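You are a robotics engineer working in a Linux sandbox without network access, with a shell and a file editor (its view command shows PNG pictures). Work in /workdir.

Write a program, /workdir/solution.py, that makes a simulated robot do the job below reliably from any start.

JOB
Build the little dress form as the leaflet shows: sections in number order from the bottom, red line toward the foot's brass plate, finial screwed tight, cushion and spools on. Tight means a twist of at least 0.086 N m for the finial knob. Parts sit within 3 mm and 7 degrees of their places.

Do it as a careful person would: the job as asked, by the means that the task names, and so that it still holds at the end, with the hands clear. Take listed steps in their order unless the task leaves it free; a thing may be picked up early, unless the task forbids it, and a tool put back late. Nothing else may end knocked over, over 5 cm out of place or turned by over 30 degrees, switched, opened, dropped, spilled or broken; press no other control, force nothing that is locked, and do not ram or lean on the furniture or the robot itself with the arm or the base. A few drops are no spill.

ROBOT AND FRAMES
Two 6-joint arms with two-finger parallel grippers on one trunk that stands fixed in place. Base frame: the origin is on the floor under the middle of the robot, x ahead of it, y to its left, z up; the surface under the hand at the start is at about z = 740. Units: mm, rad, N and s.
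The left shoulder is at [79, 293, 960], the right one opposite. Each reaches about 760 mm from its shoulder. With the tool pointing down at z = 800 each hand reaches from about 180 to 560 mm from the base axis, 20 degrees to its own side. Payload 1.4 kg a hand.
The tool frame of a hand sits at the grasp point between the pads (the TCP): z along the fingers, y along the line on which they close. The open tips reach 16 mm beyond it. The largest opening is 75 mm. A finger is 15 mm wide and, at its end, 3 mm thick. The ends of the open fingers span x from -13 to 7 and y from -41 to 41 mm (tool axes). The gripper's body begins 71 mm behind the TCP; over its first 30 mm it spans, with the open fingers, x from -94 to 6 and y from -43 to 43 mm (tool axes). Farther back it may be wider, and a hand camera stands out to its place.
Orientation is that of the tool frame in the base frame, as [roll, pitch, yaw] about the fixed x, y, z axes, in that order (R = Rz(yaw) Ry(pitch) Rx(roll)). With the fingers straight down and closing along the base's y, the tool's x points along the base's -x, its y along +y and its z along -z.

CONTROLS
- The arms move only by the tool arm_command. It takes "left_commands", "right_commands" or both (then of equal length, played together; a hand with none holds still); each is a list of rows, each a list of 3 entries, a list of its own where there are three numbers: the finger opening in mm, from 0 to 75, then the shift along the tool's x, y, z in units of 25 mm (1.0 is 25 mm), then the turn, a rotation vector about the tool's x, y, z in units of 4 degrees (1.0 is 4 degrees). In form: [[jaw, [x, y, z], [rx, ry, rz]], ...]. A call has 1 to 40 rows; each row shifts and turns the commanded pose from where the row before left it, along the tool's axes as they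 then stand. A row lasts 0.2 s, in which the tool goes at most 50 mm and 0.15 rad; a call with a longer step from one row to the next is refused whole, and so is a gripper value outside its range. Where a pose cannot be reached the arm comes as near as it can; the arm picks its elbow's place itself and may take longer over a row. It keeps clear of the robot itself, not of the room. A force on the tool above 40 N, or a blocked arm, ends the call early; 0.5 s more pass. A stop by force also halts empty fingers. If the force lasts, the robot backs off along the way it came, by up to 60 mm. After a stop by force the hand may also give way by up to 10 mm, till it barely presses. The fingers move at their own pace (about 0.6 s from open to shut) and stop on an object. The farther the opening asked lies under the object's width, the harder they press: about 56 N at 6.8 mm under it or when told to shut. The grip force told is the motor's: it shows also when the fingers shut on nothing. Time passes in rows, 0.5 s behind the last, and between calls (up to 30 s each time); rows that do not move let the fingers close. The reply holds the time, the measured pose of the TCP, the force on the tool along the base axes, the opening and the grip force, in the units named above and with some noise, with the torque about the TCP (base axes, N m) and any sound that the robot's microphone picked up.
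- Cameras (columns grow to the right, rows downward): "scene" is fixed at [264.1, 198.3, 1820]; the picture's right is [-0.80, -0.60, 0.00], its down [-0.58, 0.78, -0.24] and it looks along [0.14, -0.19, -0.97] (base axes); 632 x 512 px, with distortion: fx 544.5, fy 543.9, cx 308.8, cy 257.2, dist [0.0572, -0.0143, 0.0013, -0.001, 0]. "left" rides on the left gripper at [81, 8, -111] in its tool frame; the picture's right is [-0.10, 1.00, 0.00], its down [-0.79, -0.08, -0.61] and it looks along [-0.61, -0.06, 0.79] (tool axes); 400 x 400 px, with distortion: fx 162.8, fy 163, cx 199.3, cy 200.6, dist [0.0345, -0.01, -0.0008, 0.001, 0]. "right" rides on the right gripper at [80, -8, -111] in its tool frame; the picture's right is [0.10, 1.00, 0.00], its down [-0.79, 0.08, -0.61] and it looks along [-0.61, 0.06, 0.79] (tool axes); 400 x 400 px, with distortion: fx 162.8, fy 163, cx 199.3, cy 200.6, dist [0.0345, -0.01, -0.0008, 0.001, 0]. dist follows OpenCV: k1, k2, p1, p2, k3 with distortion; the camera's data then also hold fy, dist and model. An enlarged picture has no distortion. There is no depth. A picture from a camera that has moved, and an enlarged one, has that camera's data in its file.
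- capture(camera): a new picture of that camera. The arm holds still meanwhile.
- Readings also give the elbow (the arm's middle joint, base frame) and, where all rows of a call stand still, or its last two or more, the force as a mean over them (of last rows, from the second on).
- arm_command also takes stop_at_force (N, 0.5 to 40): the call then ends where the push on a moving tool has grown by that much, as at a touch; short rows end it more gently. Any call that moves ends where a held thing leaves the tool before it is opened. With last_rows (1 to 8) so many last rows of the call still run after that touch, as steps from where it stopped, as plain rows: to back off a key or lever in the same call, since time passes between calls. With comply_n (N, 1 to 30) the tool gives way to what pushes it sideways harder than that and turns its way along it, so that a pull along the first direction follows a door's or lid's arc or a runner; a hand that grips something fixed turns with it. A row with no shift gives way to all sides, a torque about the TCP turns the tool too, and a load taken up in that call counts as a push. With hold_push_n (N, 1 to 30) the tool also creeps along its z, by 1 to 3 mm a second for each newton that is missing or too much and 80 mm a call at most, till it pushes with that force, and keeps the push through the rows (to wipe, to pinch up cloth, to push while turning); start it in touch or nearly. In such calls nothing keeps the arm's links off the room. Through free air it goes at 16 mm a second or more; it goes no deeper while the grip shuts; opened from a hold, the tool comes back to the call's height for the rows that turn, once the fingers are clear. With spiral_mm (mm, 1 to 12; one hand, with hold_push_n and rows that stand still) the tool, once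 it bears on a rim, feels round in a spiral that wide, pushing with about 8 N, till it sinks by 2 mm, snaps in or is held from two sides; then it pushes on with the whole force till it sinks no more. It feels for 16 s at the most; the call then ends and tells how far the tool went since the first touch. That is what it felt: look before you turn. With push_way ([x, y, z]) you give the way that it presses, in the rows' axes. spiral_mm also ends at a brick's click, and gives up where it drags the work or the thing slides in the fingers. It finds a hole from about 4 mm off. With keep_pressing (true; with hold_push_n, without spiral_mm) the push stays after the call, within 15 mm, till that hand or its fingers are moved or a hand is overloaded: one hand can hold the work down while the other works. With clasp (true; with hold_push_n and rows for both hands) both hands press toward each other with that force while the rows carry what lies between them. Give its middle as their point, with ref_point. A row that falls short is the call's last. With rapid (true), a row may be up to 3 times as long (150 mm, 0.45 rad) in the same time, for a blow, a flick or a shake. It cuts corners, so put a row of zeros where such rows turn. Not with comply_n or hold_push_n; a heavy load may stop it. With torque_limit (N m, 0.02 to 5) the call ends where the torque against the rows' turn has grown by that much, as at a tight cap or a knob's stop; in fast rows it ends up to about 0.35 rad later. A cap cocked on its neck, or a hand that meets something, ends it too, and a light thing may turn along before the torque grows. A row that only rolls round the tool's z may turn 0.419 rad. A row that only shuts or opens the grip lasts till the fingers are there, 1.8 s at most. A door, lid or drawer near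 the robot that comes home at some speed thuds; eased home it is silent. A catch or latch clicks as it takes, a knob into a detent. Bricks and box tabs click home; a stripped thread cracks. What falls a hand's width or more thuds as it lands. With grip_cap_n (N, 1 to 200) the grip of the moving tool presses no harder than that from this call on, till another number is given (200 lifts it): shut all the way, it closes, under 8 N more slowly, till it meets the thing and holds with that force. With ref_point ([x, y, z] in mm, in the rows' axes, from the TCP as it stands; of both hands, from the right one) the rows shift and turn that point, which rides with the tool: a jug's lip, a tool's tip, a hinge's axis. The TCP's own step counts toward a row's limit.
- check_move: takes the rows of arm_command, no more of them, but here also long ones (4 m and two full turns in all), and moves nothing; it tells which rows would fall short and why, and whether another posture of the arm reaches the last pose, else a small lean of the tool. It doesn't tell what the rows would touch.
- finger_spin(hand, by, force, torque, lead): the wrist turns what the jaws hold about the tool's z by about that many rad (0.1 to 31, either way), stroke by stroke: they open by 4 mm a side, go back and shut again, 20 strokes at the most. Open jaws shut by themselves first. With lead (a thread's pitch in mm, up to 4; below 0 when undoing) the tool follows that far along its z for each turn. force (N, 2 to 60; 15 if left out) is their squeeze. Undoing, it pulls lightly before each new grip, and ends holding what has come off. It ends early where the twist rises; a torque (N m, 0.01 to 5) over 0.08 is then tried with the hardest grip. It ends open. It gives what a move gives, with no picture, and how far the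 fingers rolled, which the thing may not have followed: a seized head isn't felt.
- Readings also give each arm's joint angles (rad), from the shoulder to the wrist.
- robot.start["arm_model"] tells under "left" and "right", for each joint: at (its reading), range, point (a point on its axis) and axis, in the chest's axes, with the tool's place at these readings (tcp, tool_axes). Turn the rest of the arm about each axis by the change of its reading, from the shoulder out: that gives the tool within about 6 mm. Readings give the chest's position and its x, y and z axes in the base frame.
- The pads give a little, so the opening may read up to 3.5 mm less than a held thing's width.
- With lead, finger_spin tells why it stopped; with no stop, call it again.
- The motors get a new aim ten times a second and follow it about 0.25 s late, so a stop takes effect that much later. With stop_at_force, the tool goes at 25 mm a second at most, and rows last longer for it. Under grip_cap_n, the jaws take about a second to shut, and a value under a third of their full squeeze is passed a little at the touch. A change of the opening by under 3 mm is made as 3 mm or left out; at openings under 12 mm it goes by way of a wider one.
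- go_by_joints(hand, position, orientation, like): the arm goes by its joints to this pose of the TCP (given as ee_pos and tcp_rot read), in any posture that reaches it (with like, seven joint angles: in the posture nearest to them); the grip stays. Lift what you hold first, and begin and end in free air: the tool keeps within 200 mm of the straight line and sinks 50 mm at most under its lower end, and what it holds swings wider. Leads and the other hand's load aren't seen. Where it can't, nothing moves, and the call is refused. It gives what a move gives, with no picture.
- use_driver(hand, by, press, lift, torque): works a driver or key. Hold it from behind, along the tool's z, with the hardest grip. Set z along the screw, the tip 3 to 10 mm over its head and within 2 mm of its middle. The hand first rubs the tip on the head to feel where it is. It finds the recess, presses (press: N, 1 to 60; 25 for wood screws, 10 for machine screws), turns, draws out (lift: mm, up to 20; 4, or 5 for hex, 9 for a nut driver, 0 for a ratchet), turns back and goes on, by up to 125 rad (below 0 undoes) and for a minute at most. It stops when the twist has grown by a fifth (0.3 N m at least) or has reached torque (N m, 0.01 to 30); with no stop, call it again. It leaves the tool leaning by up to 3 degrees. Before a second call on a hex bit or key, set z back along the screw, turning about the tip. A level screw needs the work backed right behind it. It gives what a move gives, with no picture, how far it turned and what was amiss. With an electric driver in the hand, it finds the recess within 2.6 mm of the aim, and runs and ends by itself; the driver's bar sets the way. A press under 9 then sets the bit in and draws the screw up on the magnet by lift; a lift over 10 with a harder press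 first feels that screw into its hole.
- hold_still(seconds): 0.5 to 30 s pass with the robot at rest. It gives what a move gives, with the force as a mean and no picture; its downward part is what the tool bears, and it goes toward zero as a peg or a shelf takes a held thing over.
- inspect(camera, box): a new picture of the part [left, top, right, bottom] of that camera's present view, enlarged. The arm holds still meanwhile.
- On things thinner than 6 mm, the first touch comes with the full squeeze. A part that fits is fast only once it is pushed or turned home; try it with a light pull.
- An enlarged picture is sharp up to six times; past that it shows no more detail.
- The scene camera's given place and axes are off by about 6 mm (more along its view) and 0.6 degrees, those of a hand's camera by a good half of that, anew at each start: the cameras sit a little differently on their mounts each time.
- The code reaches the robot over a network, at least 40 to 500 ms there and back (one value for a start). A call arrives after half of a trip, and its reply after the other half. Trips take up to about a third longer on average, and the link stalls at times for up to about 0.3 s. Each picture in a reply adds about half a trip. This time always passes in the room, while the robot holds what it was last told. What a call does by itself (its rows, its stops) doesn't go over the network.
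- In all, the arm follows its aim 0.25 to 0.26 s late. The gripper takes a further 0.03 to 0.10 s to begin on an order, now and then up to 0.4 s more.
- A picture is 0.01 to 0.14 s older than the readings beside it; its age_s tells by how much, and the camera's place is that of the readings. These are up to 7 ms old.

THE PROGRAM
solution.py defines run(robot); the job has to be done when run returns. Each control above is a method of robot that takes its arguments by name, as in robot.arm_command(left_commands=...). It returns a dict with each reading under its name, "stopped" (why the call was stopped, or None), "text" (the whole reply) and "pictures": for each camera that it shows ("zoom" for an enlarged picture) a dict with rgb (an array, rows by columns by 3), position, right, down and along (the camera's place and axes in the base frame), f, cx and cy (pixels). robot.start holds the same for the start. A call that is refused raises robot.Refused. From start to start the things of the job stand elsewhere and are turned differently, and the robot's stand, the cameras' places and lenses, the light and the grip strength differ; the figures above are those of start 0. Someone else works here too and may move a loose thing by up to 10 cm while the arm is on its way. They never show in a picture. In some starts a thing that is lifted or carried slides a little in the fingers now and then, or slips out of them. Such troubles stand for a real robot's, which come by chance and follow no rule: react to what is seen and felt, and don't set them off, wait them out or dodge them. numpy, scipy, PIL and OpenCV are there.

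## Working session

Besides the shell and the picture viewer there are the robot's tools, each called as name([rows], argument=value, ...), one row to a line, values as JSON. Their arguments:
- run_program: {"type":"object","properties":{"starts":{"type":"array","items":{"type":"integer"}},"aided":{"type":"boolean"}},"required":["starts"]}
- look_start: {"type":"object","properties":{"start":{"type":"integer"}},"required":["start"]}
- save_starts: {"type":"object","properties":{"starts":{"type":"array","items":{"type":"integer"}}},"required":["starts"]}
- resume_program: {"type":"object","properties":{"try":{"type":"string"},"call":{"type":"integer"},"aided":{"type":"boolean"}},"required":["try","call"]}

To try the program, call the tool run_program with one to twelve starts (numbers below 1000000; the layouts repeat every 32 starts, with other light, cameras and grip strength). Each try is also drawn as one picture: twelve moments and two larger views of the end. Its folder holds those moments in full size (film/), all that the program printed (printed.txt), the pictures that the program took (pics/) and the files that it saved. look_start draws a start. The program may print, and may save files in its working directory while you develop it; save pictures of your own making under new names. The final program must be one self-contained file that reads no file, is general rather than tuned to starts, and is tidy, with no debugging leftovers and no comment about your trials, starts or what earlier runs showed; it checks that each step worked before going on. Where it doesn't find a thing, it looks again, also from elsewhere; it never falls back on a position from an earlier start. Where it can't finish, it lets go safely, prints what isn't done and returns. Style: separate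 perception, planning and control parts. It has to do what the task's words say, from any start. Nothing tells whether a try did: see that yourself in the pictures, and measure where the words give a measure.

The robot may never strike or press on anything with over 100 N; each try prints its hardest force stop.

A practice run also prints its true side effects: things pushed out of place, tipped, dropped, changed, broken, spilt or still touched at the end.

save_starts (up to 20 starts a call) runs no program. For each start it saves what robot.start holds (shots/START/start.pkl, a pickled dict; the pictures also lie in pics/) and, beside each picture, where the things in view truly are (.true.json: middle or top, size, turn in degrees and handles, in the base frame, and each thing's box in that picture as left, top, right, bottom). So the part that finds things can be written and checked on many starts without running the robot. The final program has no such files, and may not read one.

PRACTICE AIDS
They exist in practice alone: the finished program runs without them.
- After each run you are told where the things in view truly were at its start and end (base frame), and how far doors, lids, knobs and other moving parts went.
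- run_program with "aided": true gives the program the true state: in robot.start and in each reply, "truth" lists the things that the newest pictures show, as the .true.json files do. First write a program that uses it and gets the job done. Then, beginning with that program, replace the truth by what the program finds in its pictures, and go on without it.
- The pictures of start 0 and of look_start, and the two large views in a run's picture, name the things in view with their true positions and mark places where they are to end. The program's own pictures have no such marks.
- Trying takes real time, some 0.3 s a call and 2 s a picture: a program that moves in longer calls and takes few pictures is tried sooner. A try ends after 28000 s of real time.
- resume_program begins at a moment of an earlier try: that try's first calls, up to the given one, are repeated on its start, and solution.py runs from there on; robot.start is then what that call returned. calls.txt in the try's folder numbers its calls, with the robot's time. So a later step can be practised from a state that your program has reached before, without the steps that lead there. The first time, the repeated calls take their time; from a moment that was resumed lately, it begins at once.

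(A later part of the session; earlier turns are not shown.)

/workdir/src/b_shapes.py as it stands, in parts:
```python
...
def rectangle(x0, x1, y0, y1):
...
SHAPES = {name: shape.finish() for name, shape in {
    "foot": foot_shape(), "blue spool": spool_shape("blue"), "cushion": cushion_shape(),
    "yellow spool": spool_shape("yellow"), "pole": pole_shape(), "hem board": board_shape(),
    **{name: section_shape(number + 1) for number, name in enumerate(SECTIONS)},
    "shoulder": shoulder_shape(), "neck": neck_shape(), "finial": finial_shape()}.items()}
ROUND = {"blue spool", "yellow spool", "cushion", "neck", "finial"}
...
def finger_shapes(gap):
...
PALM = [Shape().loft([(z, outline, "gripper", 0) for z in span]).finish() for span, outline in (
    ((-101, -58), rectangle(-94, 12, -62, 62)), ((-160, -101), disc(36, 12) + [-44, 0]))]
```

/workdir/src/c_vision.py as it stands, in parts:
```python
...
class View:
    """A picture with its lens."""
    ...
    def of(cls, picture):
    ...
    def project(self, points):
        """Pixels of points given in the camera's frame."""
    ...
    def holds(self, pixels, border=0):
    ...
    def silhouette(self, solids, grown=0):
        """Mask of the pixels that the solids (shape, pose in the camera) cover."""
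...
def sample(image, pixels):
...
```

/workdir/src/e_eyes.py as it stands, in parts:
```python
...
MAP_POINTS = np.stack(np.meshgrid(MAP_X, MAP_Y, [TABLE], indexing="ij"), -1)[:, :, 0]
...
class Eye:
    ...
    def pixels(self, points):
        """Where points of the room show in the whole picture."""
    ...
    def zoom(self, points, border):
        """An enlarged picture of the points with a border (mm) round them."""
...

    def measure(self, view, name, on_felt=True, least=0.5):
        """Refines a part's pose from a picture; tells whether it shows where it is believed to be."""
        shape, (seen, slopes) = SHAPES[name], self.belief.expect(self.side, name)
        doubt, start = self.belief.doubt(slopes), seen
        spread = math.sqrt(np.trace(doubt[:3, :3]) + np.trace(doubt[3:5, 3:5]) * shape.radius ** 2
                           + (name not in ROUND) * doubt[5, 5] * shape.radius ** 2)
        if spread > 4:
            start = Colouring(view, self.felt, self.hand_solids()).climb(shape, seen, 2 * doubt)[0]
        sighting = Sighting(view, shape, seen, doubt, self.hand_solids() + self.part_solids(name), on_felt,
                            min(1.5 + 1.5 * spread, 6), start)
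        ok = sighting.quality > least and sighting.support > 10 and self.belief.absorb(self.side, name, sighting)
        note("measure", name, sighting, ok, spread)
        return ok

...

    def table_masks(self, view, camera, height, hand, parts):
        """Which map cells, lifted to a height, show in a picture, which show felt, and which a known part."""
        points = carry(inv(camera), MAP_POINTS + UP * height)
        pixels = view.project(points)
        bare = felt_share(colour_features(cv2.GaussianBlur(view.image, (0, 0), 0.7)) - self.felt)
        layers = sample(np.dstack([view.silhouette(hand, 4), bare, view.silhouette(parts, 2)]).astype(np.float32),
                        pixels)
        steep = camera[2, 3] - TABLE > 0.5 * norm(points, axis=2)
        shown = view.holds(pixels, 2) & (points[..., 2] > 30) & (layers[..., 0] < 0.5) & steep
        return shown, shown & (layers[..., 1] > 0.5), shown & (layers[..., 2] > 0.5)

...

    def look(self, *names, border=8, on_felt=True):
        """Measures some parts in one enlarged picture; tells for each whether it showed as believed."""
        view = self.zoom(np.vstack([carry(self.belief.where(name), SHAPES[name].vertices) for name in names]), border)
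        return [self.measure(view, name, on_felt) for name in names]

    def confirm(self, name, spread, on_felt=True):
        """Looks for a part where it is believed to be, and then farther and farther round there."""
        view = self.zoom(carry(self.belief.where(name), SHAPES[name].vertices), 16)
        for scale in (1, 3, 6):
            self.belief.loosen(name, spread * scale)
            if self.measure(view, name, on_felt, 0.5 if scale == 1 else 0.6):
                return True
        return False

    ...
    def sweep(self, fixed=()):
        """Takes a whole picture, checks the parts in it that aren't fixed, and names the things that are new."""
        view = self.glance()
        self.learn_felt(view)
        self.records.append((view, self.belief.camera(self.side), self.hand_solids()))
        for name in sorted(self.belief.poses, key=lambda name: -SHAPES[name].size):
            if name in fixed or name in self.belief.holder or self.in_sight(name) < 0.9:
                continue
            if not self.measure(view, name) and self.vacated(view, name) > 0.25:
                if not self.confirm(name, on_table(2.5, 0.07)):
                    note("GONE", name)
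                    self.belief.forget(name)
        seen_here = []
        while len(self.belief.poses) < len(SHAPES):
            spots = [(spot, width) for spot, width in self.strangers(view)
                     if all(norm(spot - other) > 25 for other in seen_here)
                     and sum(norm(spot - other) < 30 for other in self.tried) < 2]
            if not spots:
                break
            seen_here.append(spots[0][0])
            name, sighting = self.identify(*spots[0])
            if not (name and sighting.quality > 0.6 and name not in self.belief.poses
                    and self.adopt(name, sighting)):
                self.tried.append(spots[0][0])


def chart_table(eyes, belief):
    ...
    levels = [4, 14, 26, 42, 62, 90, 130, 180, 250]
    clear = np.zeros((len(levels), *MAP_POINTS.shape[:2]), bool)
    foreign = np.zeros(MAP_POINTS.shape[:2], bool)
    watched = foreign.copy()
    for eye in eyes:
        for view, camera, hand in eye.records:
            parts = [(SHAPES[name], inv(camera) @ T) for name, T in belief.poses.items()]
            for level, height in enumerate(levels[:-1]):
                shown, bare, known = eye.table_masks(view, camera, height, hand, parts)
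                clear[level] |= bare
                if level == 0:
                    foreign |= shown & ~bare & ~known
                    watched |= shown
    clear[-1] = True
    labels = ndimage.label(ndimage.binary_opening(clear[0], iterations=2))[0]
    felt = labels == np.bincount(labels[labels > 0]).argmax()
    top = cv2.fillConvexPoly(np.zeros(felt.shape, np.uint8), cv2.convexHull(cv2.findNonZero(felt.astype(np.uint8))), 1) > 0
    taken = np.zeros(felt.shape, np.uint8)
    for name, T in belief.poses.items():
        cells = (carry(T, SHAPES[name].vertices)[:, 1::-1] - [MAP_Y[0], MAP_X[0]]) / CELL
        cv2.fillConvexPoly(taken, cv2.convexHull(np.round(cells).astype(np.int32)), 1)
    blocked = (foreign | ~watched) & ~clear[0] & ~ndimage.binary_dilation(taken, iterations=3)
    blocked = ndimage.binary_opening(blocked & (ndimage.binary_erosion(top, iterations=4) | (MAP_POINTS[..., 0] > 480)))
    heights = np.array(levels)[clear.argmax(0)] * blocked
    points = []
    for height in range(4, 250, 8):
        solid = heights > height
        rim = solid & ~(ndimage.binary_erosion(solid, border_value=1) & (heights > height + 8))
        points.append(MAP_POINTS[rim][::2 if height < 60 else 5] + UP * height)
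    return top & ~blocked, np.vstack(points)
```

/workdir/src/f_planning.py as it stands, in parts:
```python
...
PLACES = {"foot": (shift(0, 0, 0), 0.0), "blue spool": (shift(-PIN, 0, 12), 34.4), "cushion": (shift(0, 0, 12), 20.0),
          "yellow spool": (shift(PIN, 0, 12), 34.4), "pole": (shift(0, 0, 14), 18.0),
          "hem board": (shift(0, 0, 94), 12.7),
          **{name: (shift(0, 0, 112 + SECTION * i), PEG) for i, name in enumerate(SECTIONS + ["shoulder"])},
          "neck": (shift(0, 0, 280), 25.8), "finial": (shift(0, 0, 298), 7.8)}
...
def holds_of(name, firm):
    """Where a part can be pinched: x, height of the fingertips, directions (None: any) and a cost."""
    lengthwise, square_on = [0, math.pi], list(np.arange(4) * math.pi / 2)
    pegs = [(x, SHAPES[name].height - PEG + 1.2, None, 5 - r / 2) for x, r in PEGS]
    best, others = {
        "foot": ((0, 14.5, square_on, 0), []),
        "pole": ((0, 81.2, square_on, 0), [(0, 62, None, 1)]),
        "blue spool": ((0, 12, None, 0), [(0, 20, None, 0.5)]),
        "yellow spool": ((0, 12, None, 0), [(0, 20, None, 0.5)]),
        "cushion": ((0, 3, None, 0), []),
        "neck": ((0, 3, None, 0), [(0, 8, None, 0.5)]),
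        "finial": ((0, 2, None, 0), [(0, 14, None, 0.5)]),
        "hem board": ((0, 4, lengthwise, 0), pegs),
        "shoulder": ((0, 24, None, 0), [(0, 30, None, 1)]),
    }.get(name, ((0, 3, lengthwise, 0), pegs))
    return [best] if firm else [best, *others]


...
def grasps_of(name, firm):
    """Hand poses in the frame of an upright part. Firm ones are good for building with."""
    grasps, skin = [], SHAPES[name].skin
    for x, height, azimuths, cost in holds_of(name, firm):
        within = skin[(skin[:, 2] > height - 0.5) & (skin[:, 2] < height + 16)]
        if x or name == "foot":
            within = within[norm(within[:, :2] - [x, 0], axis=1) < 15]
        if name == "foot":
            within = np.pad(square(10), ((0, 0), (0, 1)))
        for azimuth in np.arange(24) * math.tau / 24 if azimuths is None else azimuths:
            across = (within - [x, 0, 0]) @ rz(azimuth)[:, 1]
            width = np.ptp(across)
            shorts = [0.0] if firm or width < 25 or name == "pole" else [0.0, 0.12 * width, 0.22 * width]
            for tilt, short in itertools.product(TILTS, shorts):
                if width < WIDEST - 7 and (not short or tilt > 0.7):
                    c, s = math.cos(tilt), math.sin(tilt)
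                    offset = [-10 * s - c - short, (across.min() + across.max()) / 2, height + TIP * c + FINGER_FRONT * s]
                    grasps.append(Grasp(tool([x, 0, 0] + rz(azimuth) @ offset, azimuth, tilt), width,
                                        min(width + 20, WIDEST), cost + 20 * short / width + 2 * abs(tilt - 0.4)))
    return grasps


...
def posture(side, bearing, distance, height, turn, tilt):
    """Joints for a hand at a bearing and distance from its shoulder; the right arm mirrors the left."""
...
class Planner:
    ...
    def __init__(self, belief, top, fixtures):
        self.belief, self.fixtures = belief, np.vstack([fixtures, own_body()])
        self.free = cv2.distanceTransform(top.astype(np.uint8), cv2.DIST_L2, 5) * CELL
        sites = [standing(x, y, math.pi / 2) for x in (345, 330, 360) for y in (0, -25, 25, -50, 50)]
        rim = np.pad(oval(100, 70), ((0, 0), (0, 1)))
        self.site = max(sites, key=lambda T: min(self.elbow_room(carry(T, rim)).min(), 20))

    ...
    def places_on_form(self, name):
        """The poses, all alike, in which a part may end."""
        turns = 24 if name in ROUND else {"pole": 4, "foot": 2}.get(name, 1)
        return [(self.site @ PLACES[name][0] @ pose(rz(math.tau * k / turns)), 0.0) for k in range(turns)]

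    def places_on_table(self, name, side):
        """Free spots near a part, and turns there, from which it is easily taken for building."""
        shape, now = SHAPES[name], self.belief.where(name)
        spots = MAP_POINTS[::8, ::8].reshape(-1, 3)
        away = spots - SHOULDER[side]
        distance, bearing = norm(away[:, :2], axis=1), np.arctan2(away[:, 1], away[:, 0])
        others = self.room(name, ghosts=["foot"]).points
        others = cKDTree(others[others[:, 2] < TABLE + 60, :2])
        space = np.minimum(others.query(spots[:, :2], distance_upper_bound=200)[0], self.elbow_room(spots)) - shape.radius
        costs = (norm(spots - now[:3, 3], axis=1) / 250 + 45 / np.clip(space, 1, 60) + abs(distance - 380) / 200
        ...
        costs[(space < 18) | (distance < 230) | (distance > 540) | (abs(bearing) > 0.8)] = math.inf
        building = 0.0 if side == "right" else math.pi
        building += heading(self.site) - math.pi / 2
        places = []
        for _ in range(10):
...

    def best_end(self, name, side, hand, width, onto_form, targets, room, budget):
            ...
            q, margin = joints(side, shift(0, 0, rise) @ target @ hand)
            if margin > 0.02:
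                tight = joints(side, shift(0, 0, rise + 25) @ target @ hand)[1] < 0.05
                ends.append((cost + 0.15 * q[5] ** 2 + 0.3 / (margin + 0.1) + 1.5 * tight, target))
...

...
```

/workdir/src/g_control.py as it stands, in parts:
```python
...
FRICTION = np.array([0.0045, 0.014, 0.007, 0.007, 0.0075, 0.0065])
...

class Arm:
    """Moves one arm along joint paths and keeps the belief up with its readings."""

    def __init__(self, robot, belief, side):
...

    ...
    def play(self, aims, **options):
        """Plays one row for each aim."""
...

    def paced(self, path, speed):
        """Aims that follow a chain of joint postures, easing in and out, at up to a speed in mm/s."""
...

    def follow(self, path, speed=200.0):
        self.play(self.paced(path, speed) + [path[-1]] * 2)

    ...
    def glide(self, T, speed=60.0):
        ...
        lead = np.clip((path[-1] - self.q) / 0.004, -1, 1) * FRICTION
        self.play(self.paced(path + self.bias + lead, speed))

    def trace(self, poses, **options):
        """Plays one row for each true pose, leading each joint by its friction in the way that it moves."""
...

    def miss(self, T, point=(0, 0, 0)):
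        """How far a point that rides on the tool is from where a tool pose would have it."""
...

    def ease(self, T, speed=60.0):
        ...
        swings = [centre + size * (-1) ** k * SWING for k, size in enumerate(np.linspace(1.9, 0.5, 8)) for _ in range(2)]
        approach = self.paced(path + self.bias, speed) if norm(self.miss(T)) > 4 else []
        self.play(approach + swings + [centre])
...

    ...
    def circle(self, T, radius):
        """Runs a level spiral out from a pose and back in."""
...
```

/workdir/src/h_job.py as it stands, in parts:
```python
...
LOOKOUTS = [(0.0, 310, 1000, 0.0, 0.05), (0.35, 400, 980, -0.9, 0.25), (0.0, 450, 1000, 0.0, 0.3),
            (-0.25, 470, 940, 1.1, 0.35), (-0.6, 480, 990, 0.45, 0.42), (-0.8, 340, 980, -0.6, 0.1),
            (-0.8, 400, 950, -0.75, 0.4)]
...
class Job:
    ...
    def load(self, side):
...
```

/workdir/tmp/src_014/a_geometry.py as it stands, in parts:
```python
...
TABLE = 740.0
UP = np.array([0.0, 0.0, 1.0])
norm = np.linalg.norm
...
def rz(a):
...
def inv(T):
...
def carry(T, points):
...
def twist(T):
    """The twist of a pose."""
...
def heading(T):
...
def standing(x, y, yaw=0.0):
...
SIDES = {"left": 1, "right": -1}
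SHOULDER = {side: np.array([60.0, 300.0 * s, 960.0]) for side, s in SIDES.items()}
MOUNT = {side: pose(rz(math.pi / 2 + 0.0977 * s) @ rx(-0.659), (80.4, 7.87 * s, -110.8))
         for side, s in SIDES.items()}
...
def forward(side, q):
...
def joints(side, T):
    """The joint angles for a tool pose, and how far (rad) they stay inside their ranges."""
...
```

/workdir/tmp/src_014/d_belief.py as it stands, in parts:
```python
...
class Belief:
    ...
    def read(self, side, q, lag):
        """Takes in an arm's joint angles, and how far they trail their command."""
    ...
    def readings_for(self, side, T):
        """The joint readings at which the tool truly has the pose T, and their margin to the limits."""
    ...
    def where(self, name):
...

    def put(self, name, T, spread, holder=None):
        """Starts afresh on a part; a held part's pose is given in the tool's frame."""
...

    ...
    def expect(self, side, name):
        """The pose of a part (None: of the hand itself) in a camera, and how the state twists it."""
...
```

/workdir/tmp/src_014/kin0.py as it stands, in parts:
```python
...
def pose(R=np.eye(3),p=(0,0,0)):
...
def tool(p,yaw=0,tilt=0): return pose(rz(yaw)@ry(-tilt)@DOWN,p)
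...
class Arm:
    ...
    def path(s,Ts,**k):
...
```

View /workdir/tmp/o.png

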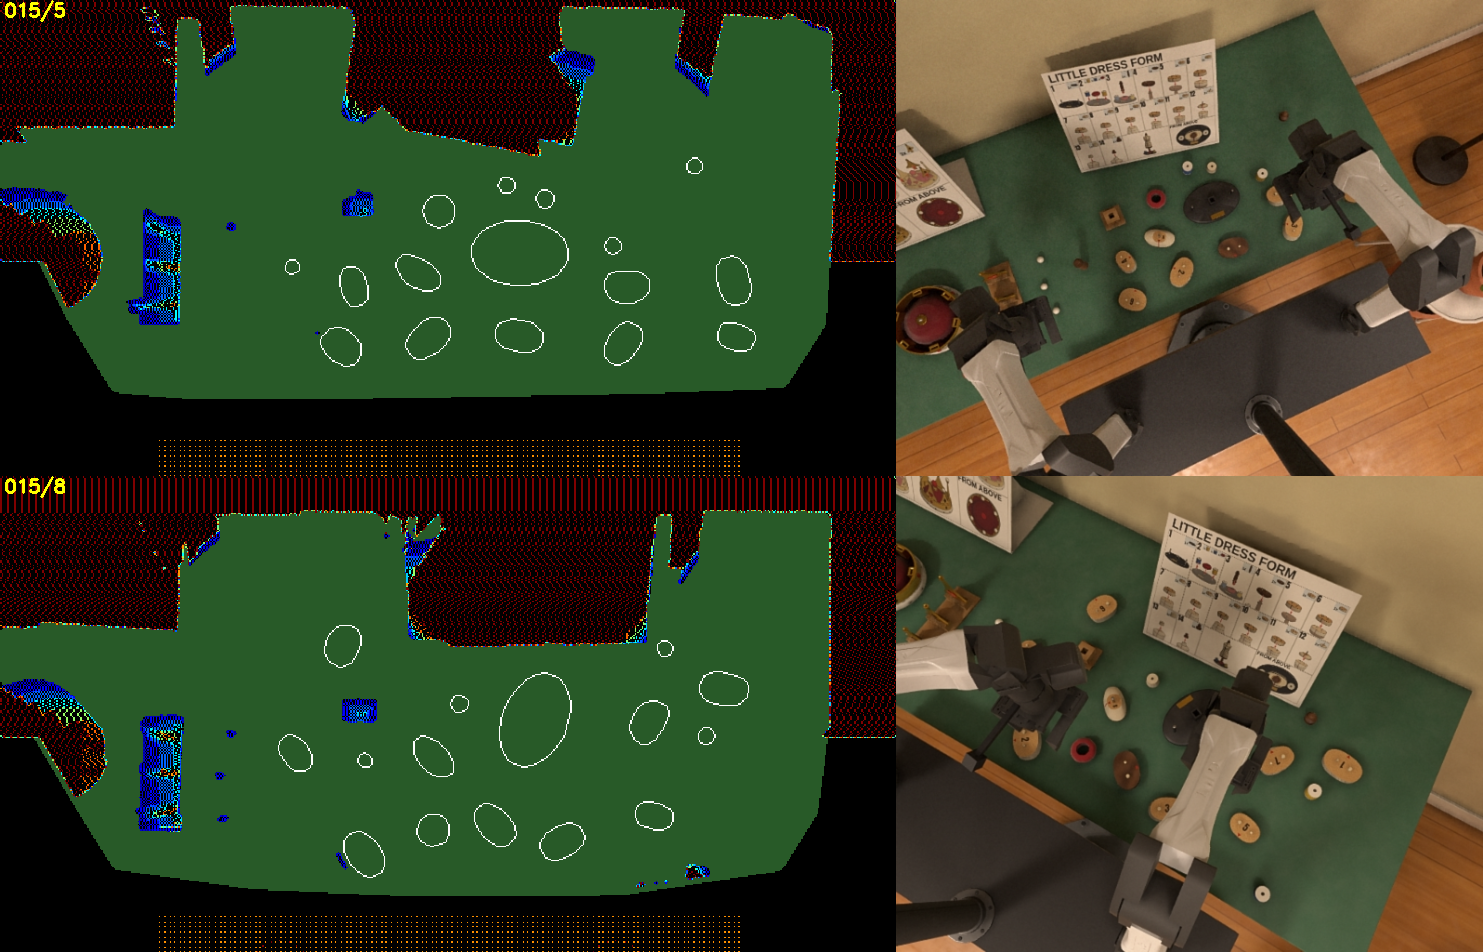

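```bash
cd /workdir; cat > tmp/cover.py <<'E'
import sys,pickle,glob,json; sys.path.insert(0,'/workdir/src')
from h_job import *
st=pickle.load(open('/workdir/shots/0/start.pkl','rb'))
def shown(side,lk):
    view=View.of(st['pictures'][side]); q=posture(side,*lk); cam=forward(side,q)@MOUNT[side]
    pts=carry(inv(cam),MAP_POINTS+UP*10); px=view.project(pts)
    sil=view.silhouette([(s,inv(MOUNT[side])) for s in PALM+finger_shapes(75)],4).astype(np.float32)
    ok=view.holds(px,2)&(pts[...,2]>30)&(sample(sil,px)<.5)&(cam[2,3]-TABLE>.5*norm(pts,axis=2))
    return cv2.blur(ok.astype(np.float32),(30,30))>.97
def margin(lk):
    s=1; p=SHOULDER['left']*[1,1,0]+rz(lk[0])@[lk[1],0,lk[2]]; return joints('left',tool(p,lk[0]+lk[3],lk[4]))[1],p.round()
L=list(LOOKOUTS); extra=eval(sys.argv[1]) if len(sys.argv)>1 else []
ims=[]
for lks in (L,extra):
    if not lks: continue
    n=sum(shown(s,l).astype(int) for s in SIDES for l in lks)
    im=np.array([[0,0,0],[0,0,255],[0,200,255],[0,200,0],[0,120,0]],np.uint8)[np.minimum(n,4)].copy()
    for s in range(16):
        t=json.load(open(glob.glob('shots/%d/pics/*scene.true.json'%s)[0])); t=t if isinstance(t,list) else t.get('things',t)
        for x in t:
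            if any(w in x['name'] for w in('section','spool','finial','neck','turned','foot','hem','cushion ring')): cv2.circle(im,(int((x['centre'][1]+800)/2.5),int((x['centre'][0]-100)/2.5)),2,(255,255,255),-1)
    cv2.rectangle(im,(int(130/2.5),40),(639,330),(255,0,0),1)
    ims.append(im[::-1,::-1])
for l in extra: print(l,margin(l))
cv2.imwrite('/workdir/tmp/o.png',np.hstack(ims))
E
python3 tmp/cover.py "[(0.75,270,990,-0.3,0.0),(0.35, 400, 980, -0.9, 0.25),(0.0, 310, 1000, 0.0, 0.05),(0.0, 450, 1000, 0.0, 0.3),(-0.25, 470, 940, 1.1, 0.35), (-0.6, 480, 990, 0.45, 0.42), (-0.8, 340, 980, -0.6, 0.1),(-0.8, 400, 950, -0.75, 0.4),(-0.2,260,990,1.4,0.05),(0.3,260,990,-1.5,0.05)]"
```

```text
(0.75, 270, 990, -0.3, 0.0) (np.float64(0.167956404572321), array([258., 484., 990.]))
(0.35, 400, 980, -0.9, 0.25) (np.float64(0.2466781452991981), array([436., 437., 980.]))
(0.0, 310, 1000, 0.0, 0.05) (np.float64(0.14395142286854187), array([ 370.,  300., 1000.]))
(0.0, 450, 1000, 0.0, 0.3) (np.float64(0.21554396572748039), array([ 510.,  300., 1000.]))
(-0.25, 470, 940, 1.1, 0.35) (np.float64(0.22912015468505556), array([515., 184., 940.]))
(-0.6, 480, 990, 0.45, 0.42) (np.float64(0.3383072965793309), array([456.,  29., 990.]))
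(-0.8, 340, 980, -0.6, 0.1) (np.float64(0.23648162937108766), array([297.,  56., 980.]))
(-0.8, 400, 950, -0.75, 0.4) (np.float64(0.5608367787757402), array([339.,  13., 950.]))
(-0.2, 260, 990, 1.4, 0.05) (np.float64(0.1870349322831351), array([315., 248., 990.]))
(0.3, 260, 990, -1.5, 0.05) (np.float64(0.1820410754571681), array([308., 377., 990.]))
```

View /workdir/tmp/o.png

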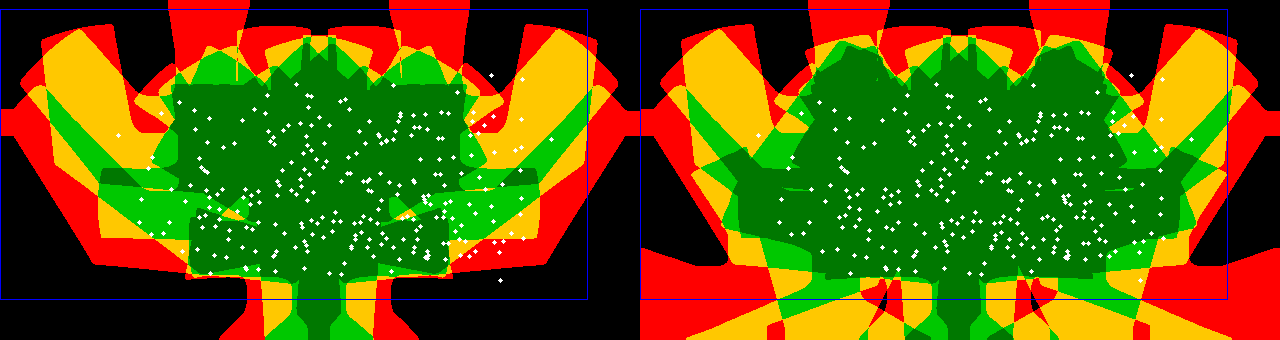

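```bash
cd /workdir; cp -r src tmp/src_021; python3 - <<'E'
p='src/e_eyes.py'; s=open(p).read()
s=s.replace('''    def measure(self, view, name, on_felt=True, least=0.5):
        """Refines a part's pose from a picture; tells whether it shows where it is believed to be."""
        shape, (seen, slopes) = SHAPES[name], self.belief.expect(self.side, name)
''','''    def measure(self, view, name, least=0.5):
        """Refines a part's pose from a picture; tells whether it shows where it is believed to be."""
        shape, (seen, slopes) = SHAPES[name], self.belief.expect(self.side, name)
        T = self.belief.where(name)
        on_felt = T[2, 3] < TABLE + (90 if name in self.belief.holder else 40) and not self.belief.on_foot(name)
        least *= 0.7 if name == "foot" else 1.0
''')
s=s.replace('''        if spread > 4:
''','''        if spread > (4 if on_felt else 8):
''')
s=s.replace('''    def table_masks(self, view, camera, height, hand, parts):
        """Which map cells, lifted to a height, show in a picture, which show felt, and which a known part."""''','''    def table_masks(self, view, camera, height, hand, parts, fringe=0):
        """Which map cells, lifted to a height, show in a picture, which show felt, and which a known part.

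        Things count as wider by a fringe of pixels.
        """''')
s=s.replace('''        layers = sample(np.dstack([view.silhouette(hand, 4), bare, view.silhouette(parts, 2)]).astype(np.float32),
                        pixels)''','''        layers = [view.silhouette(hand, 4 + fringe), ndimage.minimum_filter(bare, 2 * fringe + 1),
                  view.silhouette(parts, 2 + fringe)]
        layers = sample(np.dstack(layers).astype(np.float32), pixels)''')
s=s.replace('''eye.table_masks(view, camera, height, hand, parts)''','''eye.table_masks(view, camera, height, hand, parts, 3)''')
s=s.replace('''    def look(self, *names, border=8, on_felt=True):
        """Measures some parts in one enlarged picture; tells for each whether it showed as believed."""
        view = self.zoom(np.vstack([carry(self.belief.where(name), SHAPES[name].vertices) for name in names]), border)
        return [self.measure(view, name, on_felt) for name in names]

    def confirm(self, name, spread, on_felt=True):''','''    def confirm(self, name, spread):''')
s=s.replace('''self.measure(view, name, on_felt, 0.5 if scale == 1 else 0.6)''','''self.measure(view, name, 0.5 if scale == 1 else 0.6)''')
s=s.replace('''sighting.quality > 0.6 and name not in''','''sighting.quality > (0.5 if name == "cushion" else 0.6) and name not in''')
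s=s.replace('''& ~ndimage.binary_dilation(taken, iterations=3)''','''& ~ndimage.binary_dilation(taken, iterations=6)''')
open(p,'w').write(s)
p='src/d_belief.py'; s=open(p).read()
s=s.replace('''    def put(self, name''','''    def on_foot(self, name):
        """Whether a part is on or over the foot."""
        if name == "foot" or "foot" not in self.poses:
            return False
        return norm((self.where(name) - self.where("foot"))[:2, 3]) < 70

    def put(self, name''')
open(p,'w').write(s)

p='src/g_control.py'; s=open(p).read()
old=s[s.index('    def paced('):s.index('    def follow(')]
new='''    @staticmethod
    def paced(side, path, speed):
        """Postures, one to a row, along a chain of postures: easing in and out, at up to a speed in mm/s."""
        fine = np.vstack([np.linspace(a, b, 12, endpoint=False) for a, b in zip(path, path[1:])] + [path[-1]])
        poses = [forward(side, q) for q in fine]
        steps = np.array([twist(inv(A) @ B) for A, B in zip(poses, poses[1:])])
        lengths = np.max([norm(steps[:, :3], axis=1), 330 * norm(steps[:, 3:], axis=1),
                          280 * abs(np.diff(fine, axis=0)).max(1)], 0)
        way = np.concatenate([[0], np.cumsum(lengths + 1e-6)])
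        ramp = 2 + int(speed / 80)
        count = int(way[-1] / (0.2 * speed)) + ramp
        pace = np.minimum((np.minimum(np.arange(count), np.arange(count)[::-1]) + 1) / ramp, 1)
        marks = np.cumsum(pace) / pace.sum() * way[-1]
        return list(np.column_stack([np.interp(marks, way, angles) for angles in fine.T]))

'''
s=s.replace(old,'')
s=s.replace('class Arm:', '\n'.join(l[4:] for l in new.replace('    @staticmethod\n','').splitlines())+'\n\nclass Arm:')
s=s.replace('self.play(self.paced(path, speed) + [path[-1]] * 2)','self.play(paced(self.side, [self.aim, *path], speed) + [path[-1]] * 2)')
s=s.replace('self.play(self.paced(path + self.bias + lead, speed))','self.play(paced(self.side, [self.aim, *path + self.bias + lead], speed))')
s=s.replace('approach = self.paced(path + self.bias, speed) if','approach = paced(self.side, [self.aim, *path + self.bias], speed) if')
old=s[s.index('    def trace('):s.index('    def miss(')]
new='''    def trace(self, poses, speed=150.0, **options):
        """Takes the tool through true poses, leading each joint by its friction in the way that it moves just then."""
        path = paced(self.side, [self.q] + [self.belief.readings_for(self.side, T)[0] for T in poses], speed)
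        leads = np.clip(np.diff([self.q, *path], axis=0) / 0.002, -1, 1) * FRICTION
        self.play(list(path + self.bias + leads), **options)

'''
s=s.replace(old,new)
open(p,'w').write(s)

p='src/f_planning.py'; s=open(p).read()
s=s.replace('''"finial": ((0, 2, None, 0)''','''"finial": ((0, 2.8, None, 0)''')
s=s.replace('''        turns = 24 if name in ROUND else {"pole": 4, "foot": 2}.get(name, 1)
        return [(self.site @ PLACES[name][0] @ pose(rz(math.tau * k / turns)), 0.0) for k in range(turns)]''','''        if name == "foot":
            return [(standing(*self.site[:2, 3], -math.pi / 2), 0.0), (standing(*self.site[:2, 3], math.pi / 2), 8.0)]
        turns = 24 if name in ROUND else 4 if name == "pole" else 1
        return [(self.site @ PLACES[name][0] @ pose(rz(math.tau * k / turns)), 0.0) for k in range(turns)]''')
s=s.replace('''sites = [standing(x, y, math.pi / 2)''','''sites = [standing(x, y, -math.pi / 2)''')
s=s.replace('''        building = 0.0 if side == "right" else math.pi
        building += heading(self.site) - math.pi / 2
''','''        building = SIDES[side] * math.pi / 2 + heading(self.site)
''')
s=s.replace('''            if margin > 0.02:
                tight''','''            if onto_form and name == "finial":
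                margin = min(margin, joints(side, target @ pose(rz(-1.2), UP * rise) @ hand)[1])
            if margin > 0.02:
                tight''')
open(p,'w').write(s)
E
grep -n "building" src/f_planning.py
```

```text
42:    """Hand poses in the frame of an upright part. Firm ones are good for building with."""
231:        """Free spots near a part, and turns there, from which it is easily taken for building."""
242:        building = SIDES[side] * math.pi / 2 + heading(self.site)
250:                places.append((standing(*spots[best, :2], bearing[best] + turn - building), costs[best] + awkward))
```

```bash
cd /workdir; wc -l src/*; ls tmp runs
```

```text
   163 src/a_geometry.py
   230 src/b_shapes.py
   246 src/c_vision.py
   136 src/d_belief.py
   254 src/e_eyes.py
   310 src/f_planning.py
   138 src/g_control.py
   287 src/h_job.py
    71 src/kin0.py
    64 src/models0.py
   112 src/vis0.py
   106 src/z_dev.py
  2117 total
runs:
002_start1
003_start1
004_start0
005_start0
005_start1
005_start3
006_start0
006_start3
007_start0
007_start2
007_start3
007_start6
007_start9
008_start0
009_start0
009_start4
010_start0
010_start3
011_start0
011_start4
012_start4
013_start1
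013_start4
014_start0
014_start4
015_start0
015_start1
015_start4
015_start5
015_start6
015_start8
016_start0
017_start0
018_start0
019_start0
020_start0
021_start0

tmp:
a.png
armfit.py
armfit2.py
b.png
build.py
bundle.py
collect1.py
colstats.py
cover.py
digits.pkl
f.png
finger.npy
fingerfit.py
fingerfit2.py
init_views.py
last.py
layouts.py
m0.png
m1.png
m2.png
main_fin.py
main_fin2.py
main_probe.py
main_steps.py
main_survey.py
main_swing.py
mont.py
o.png
orbit.py
params.json
params_a.json
plotf.py
rect.py
replay_aims.py
resume.txt
sh.py
showfit.py
showmap.py
showstr.py
src_014
src_021
views.pkl
views2.pkl
views2_a.pkl
yaws.py
```

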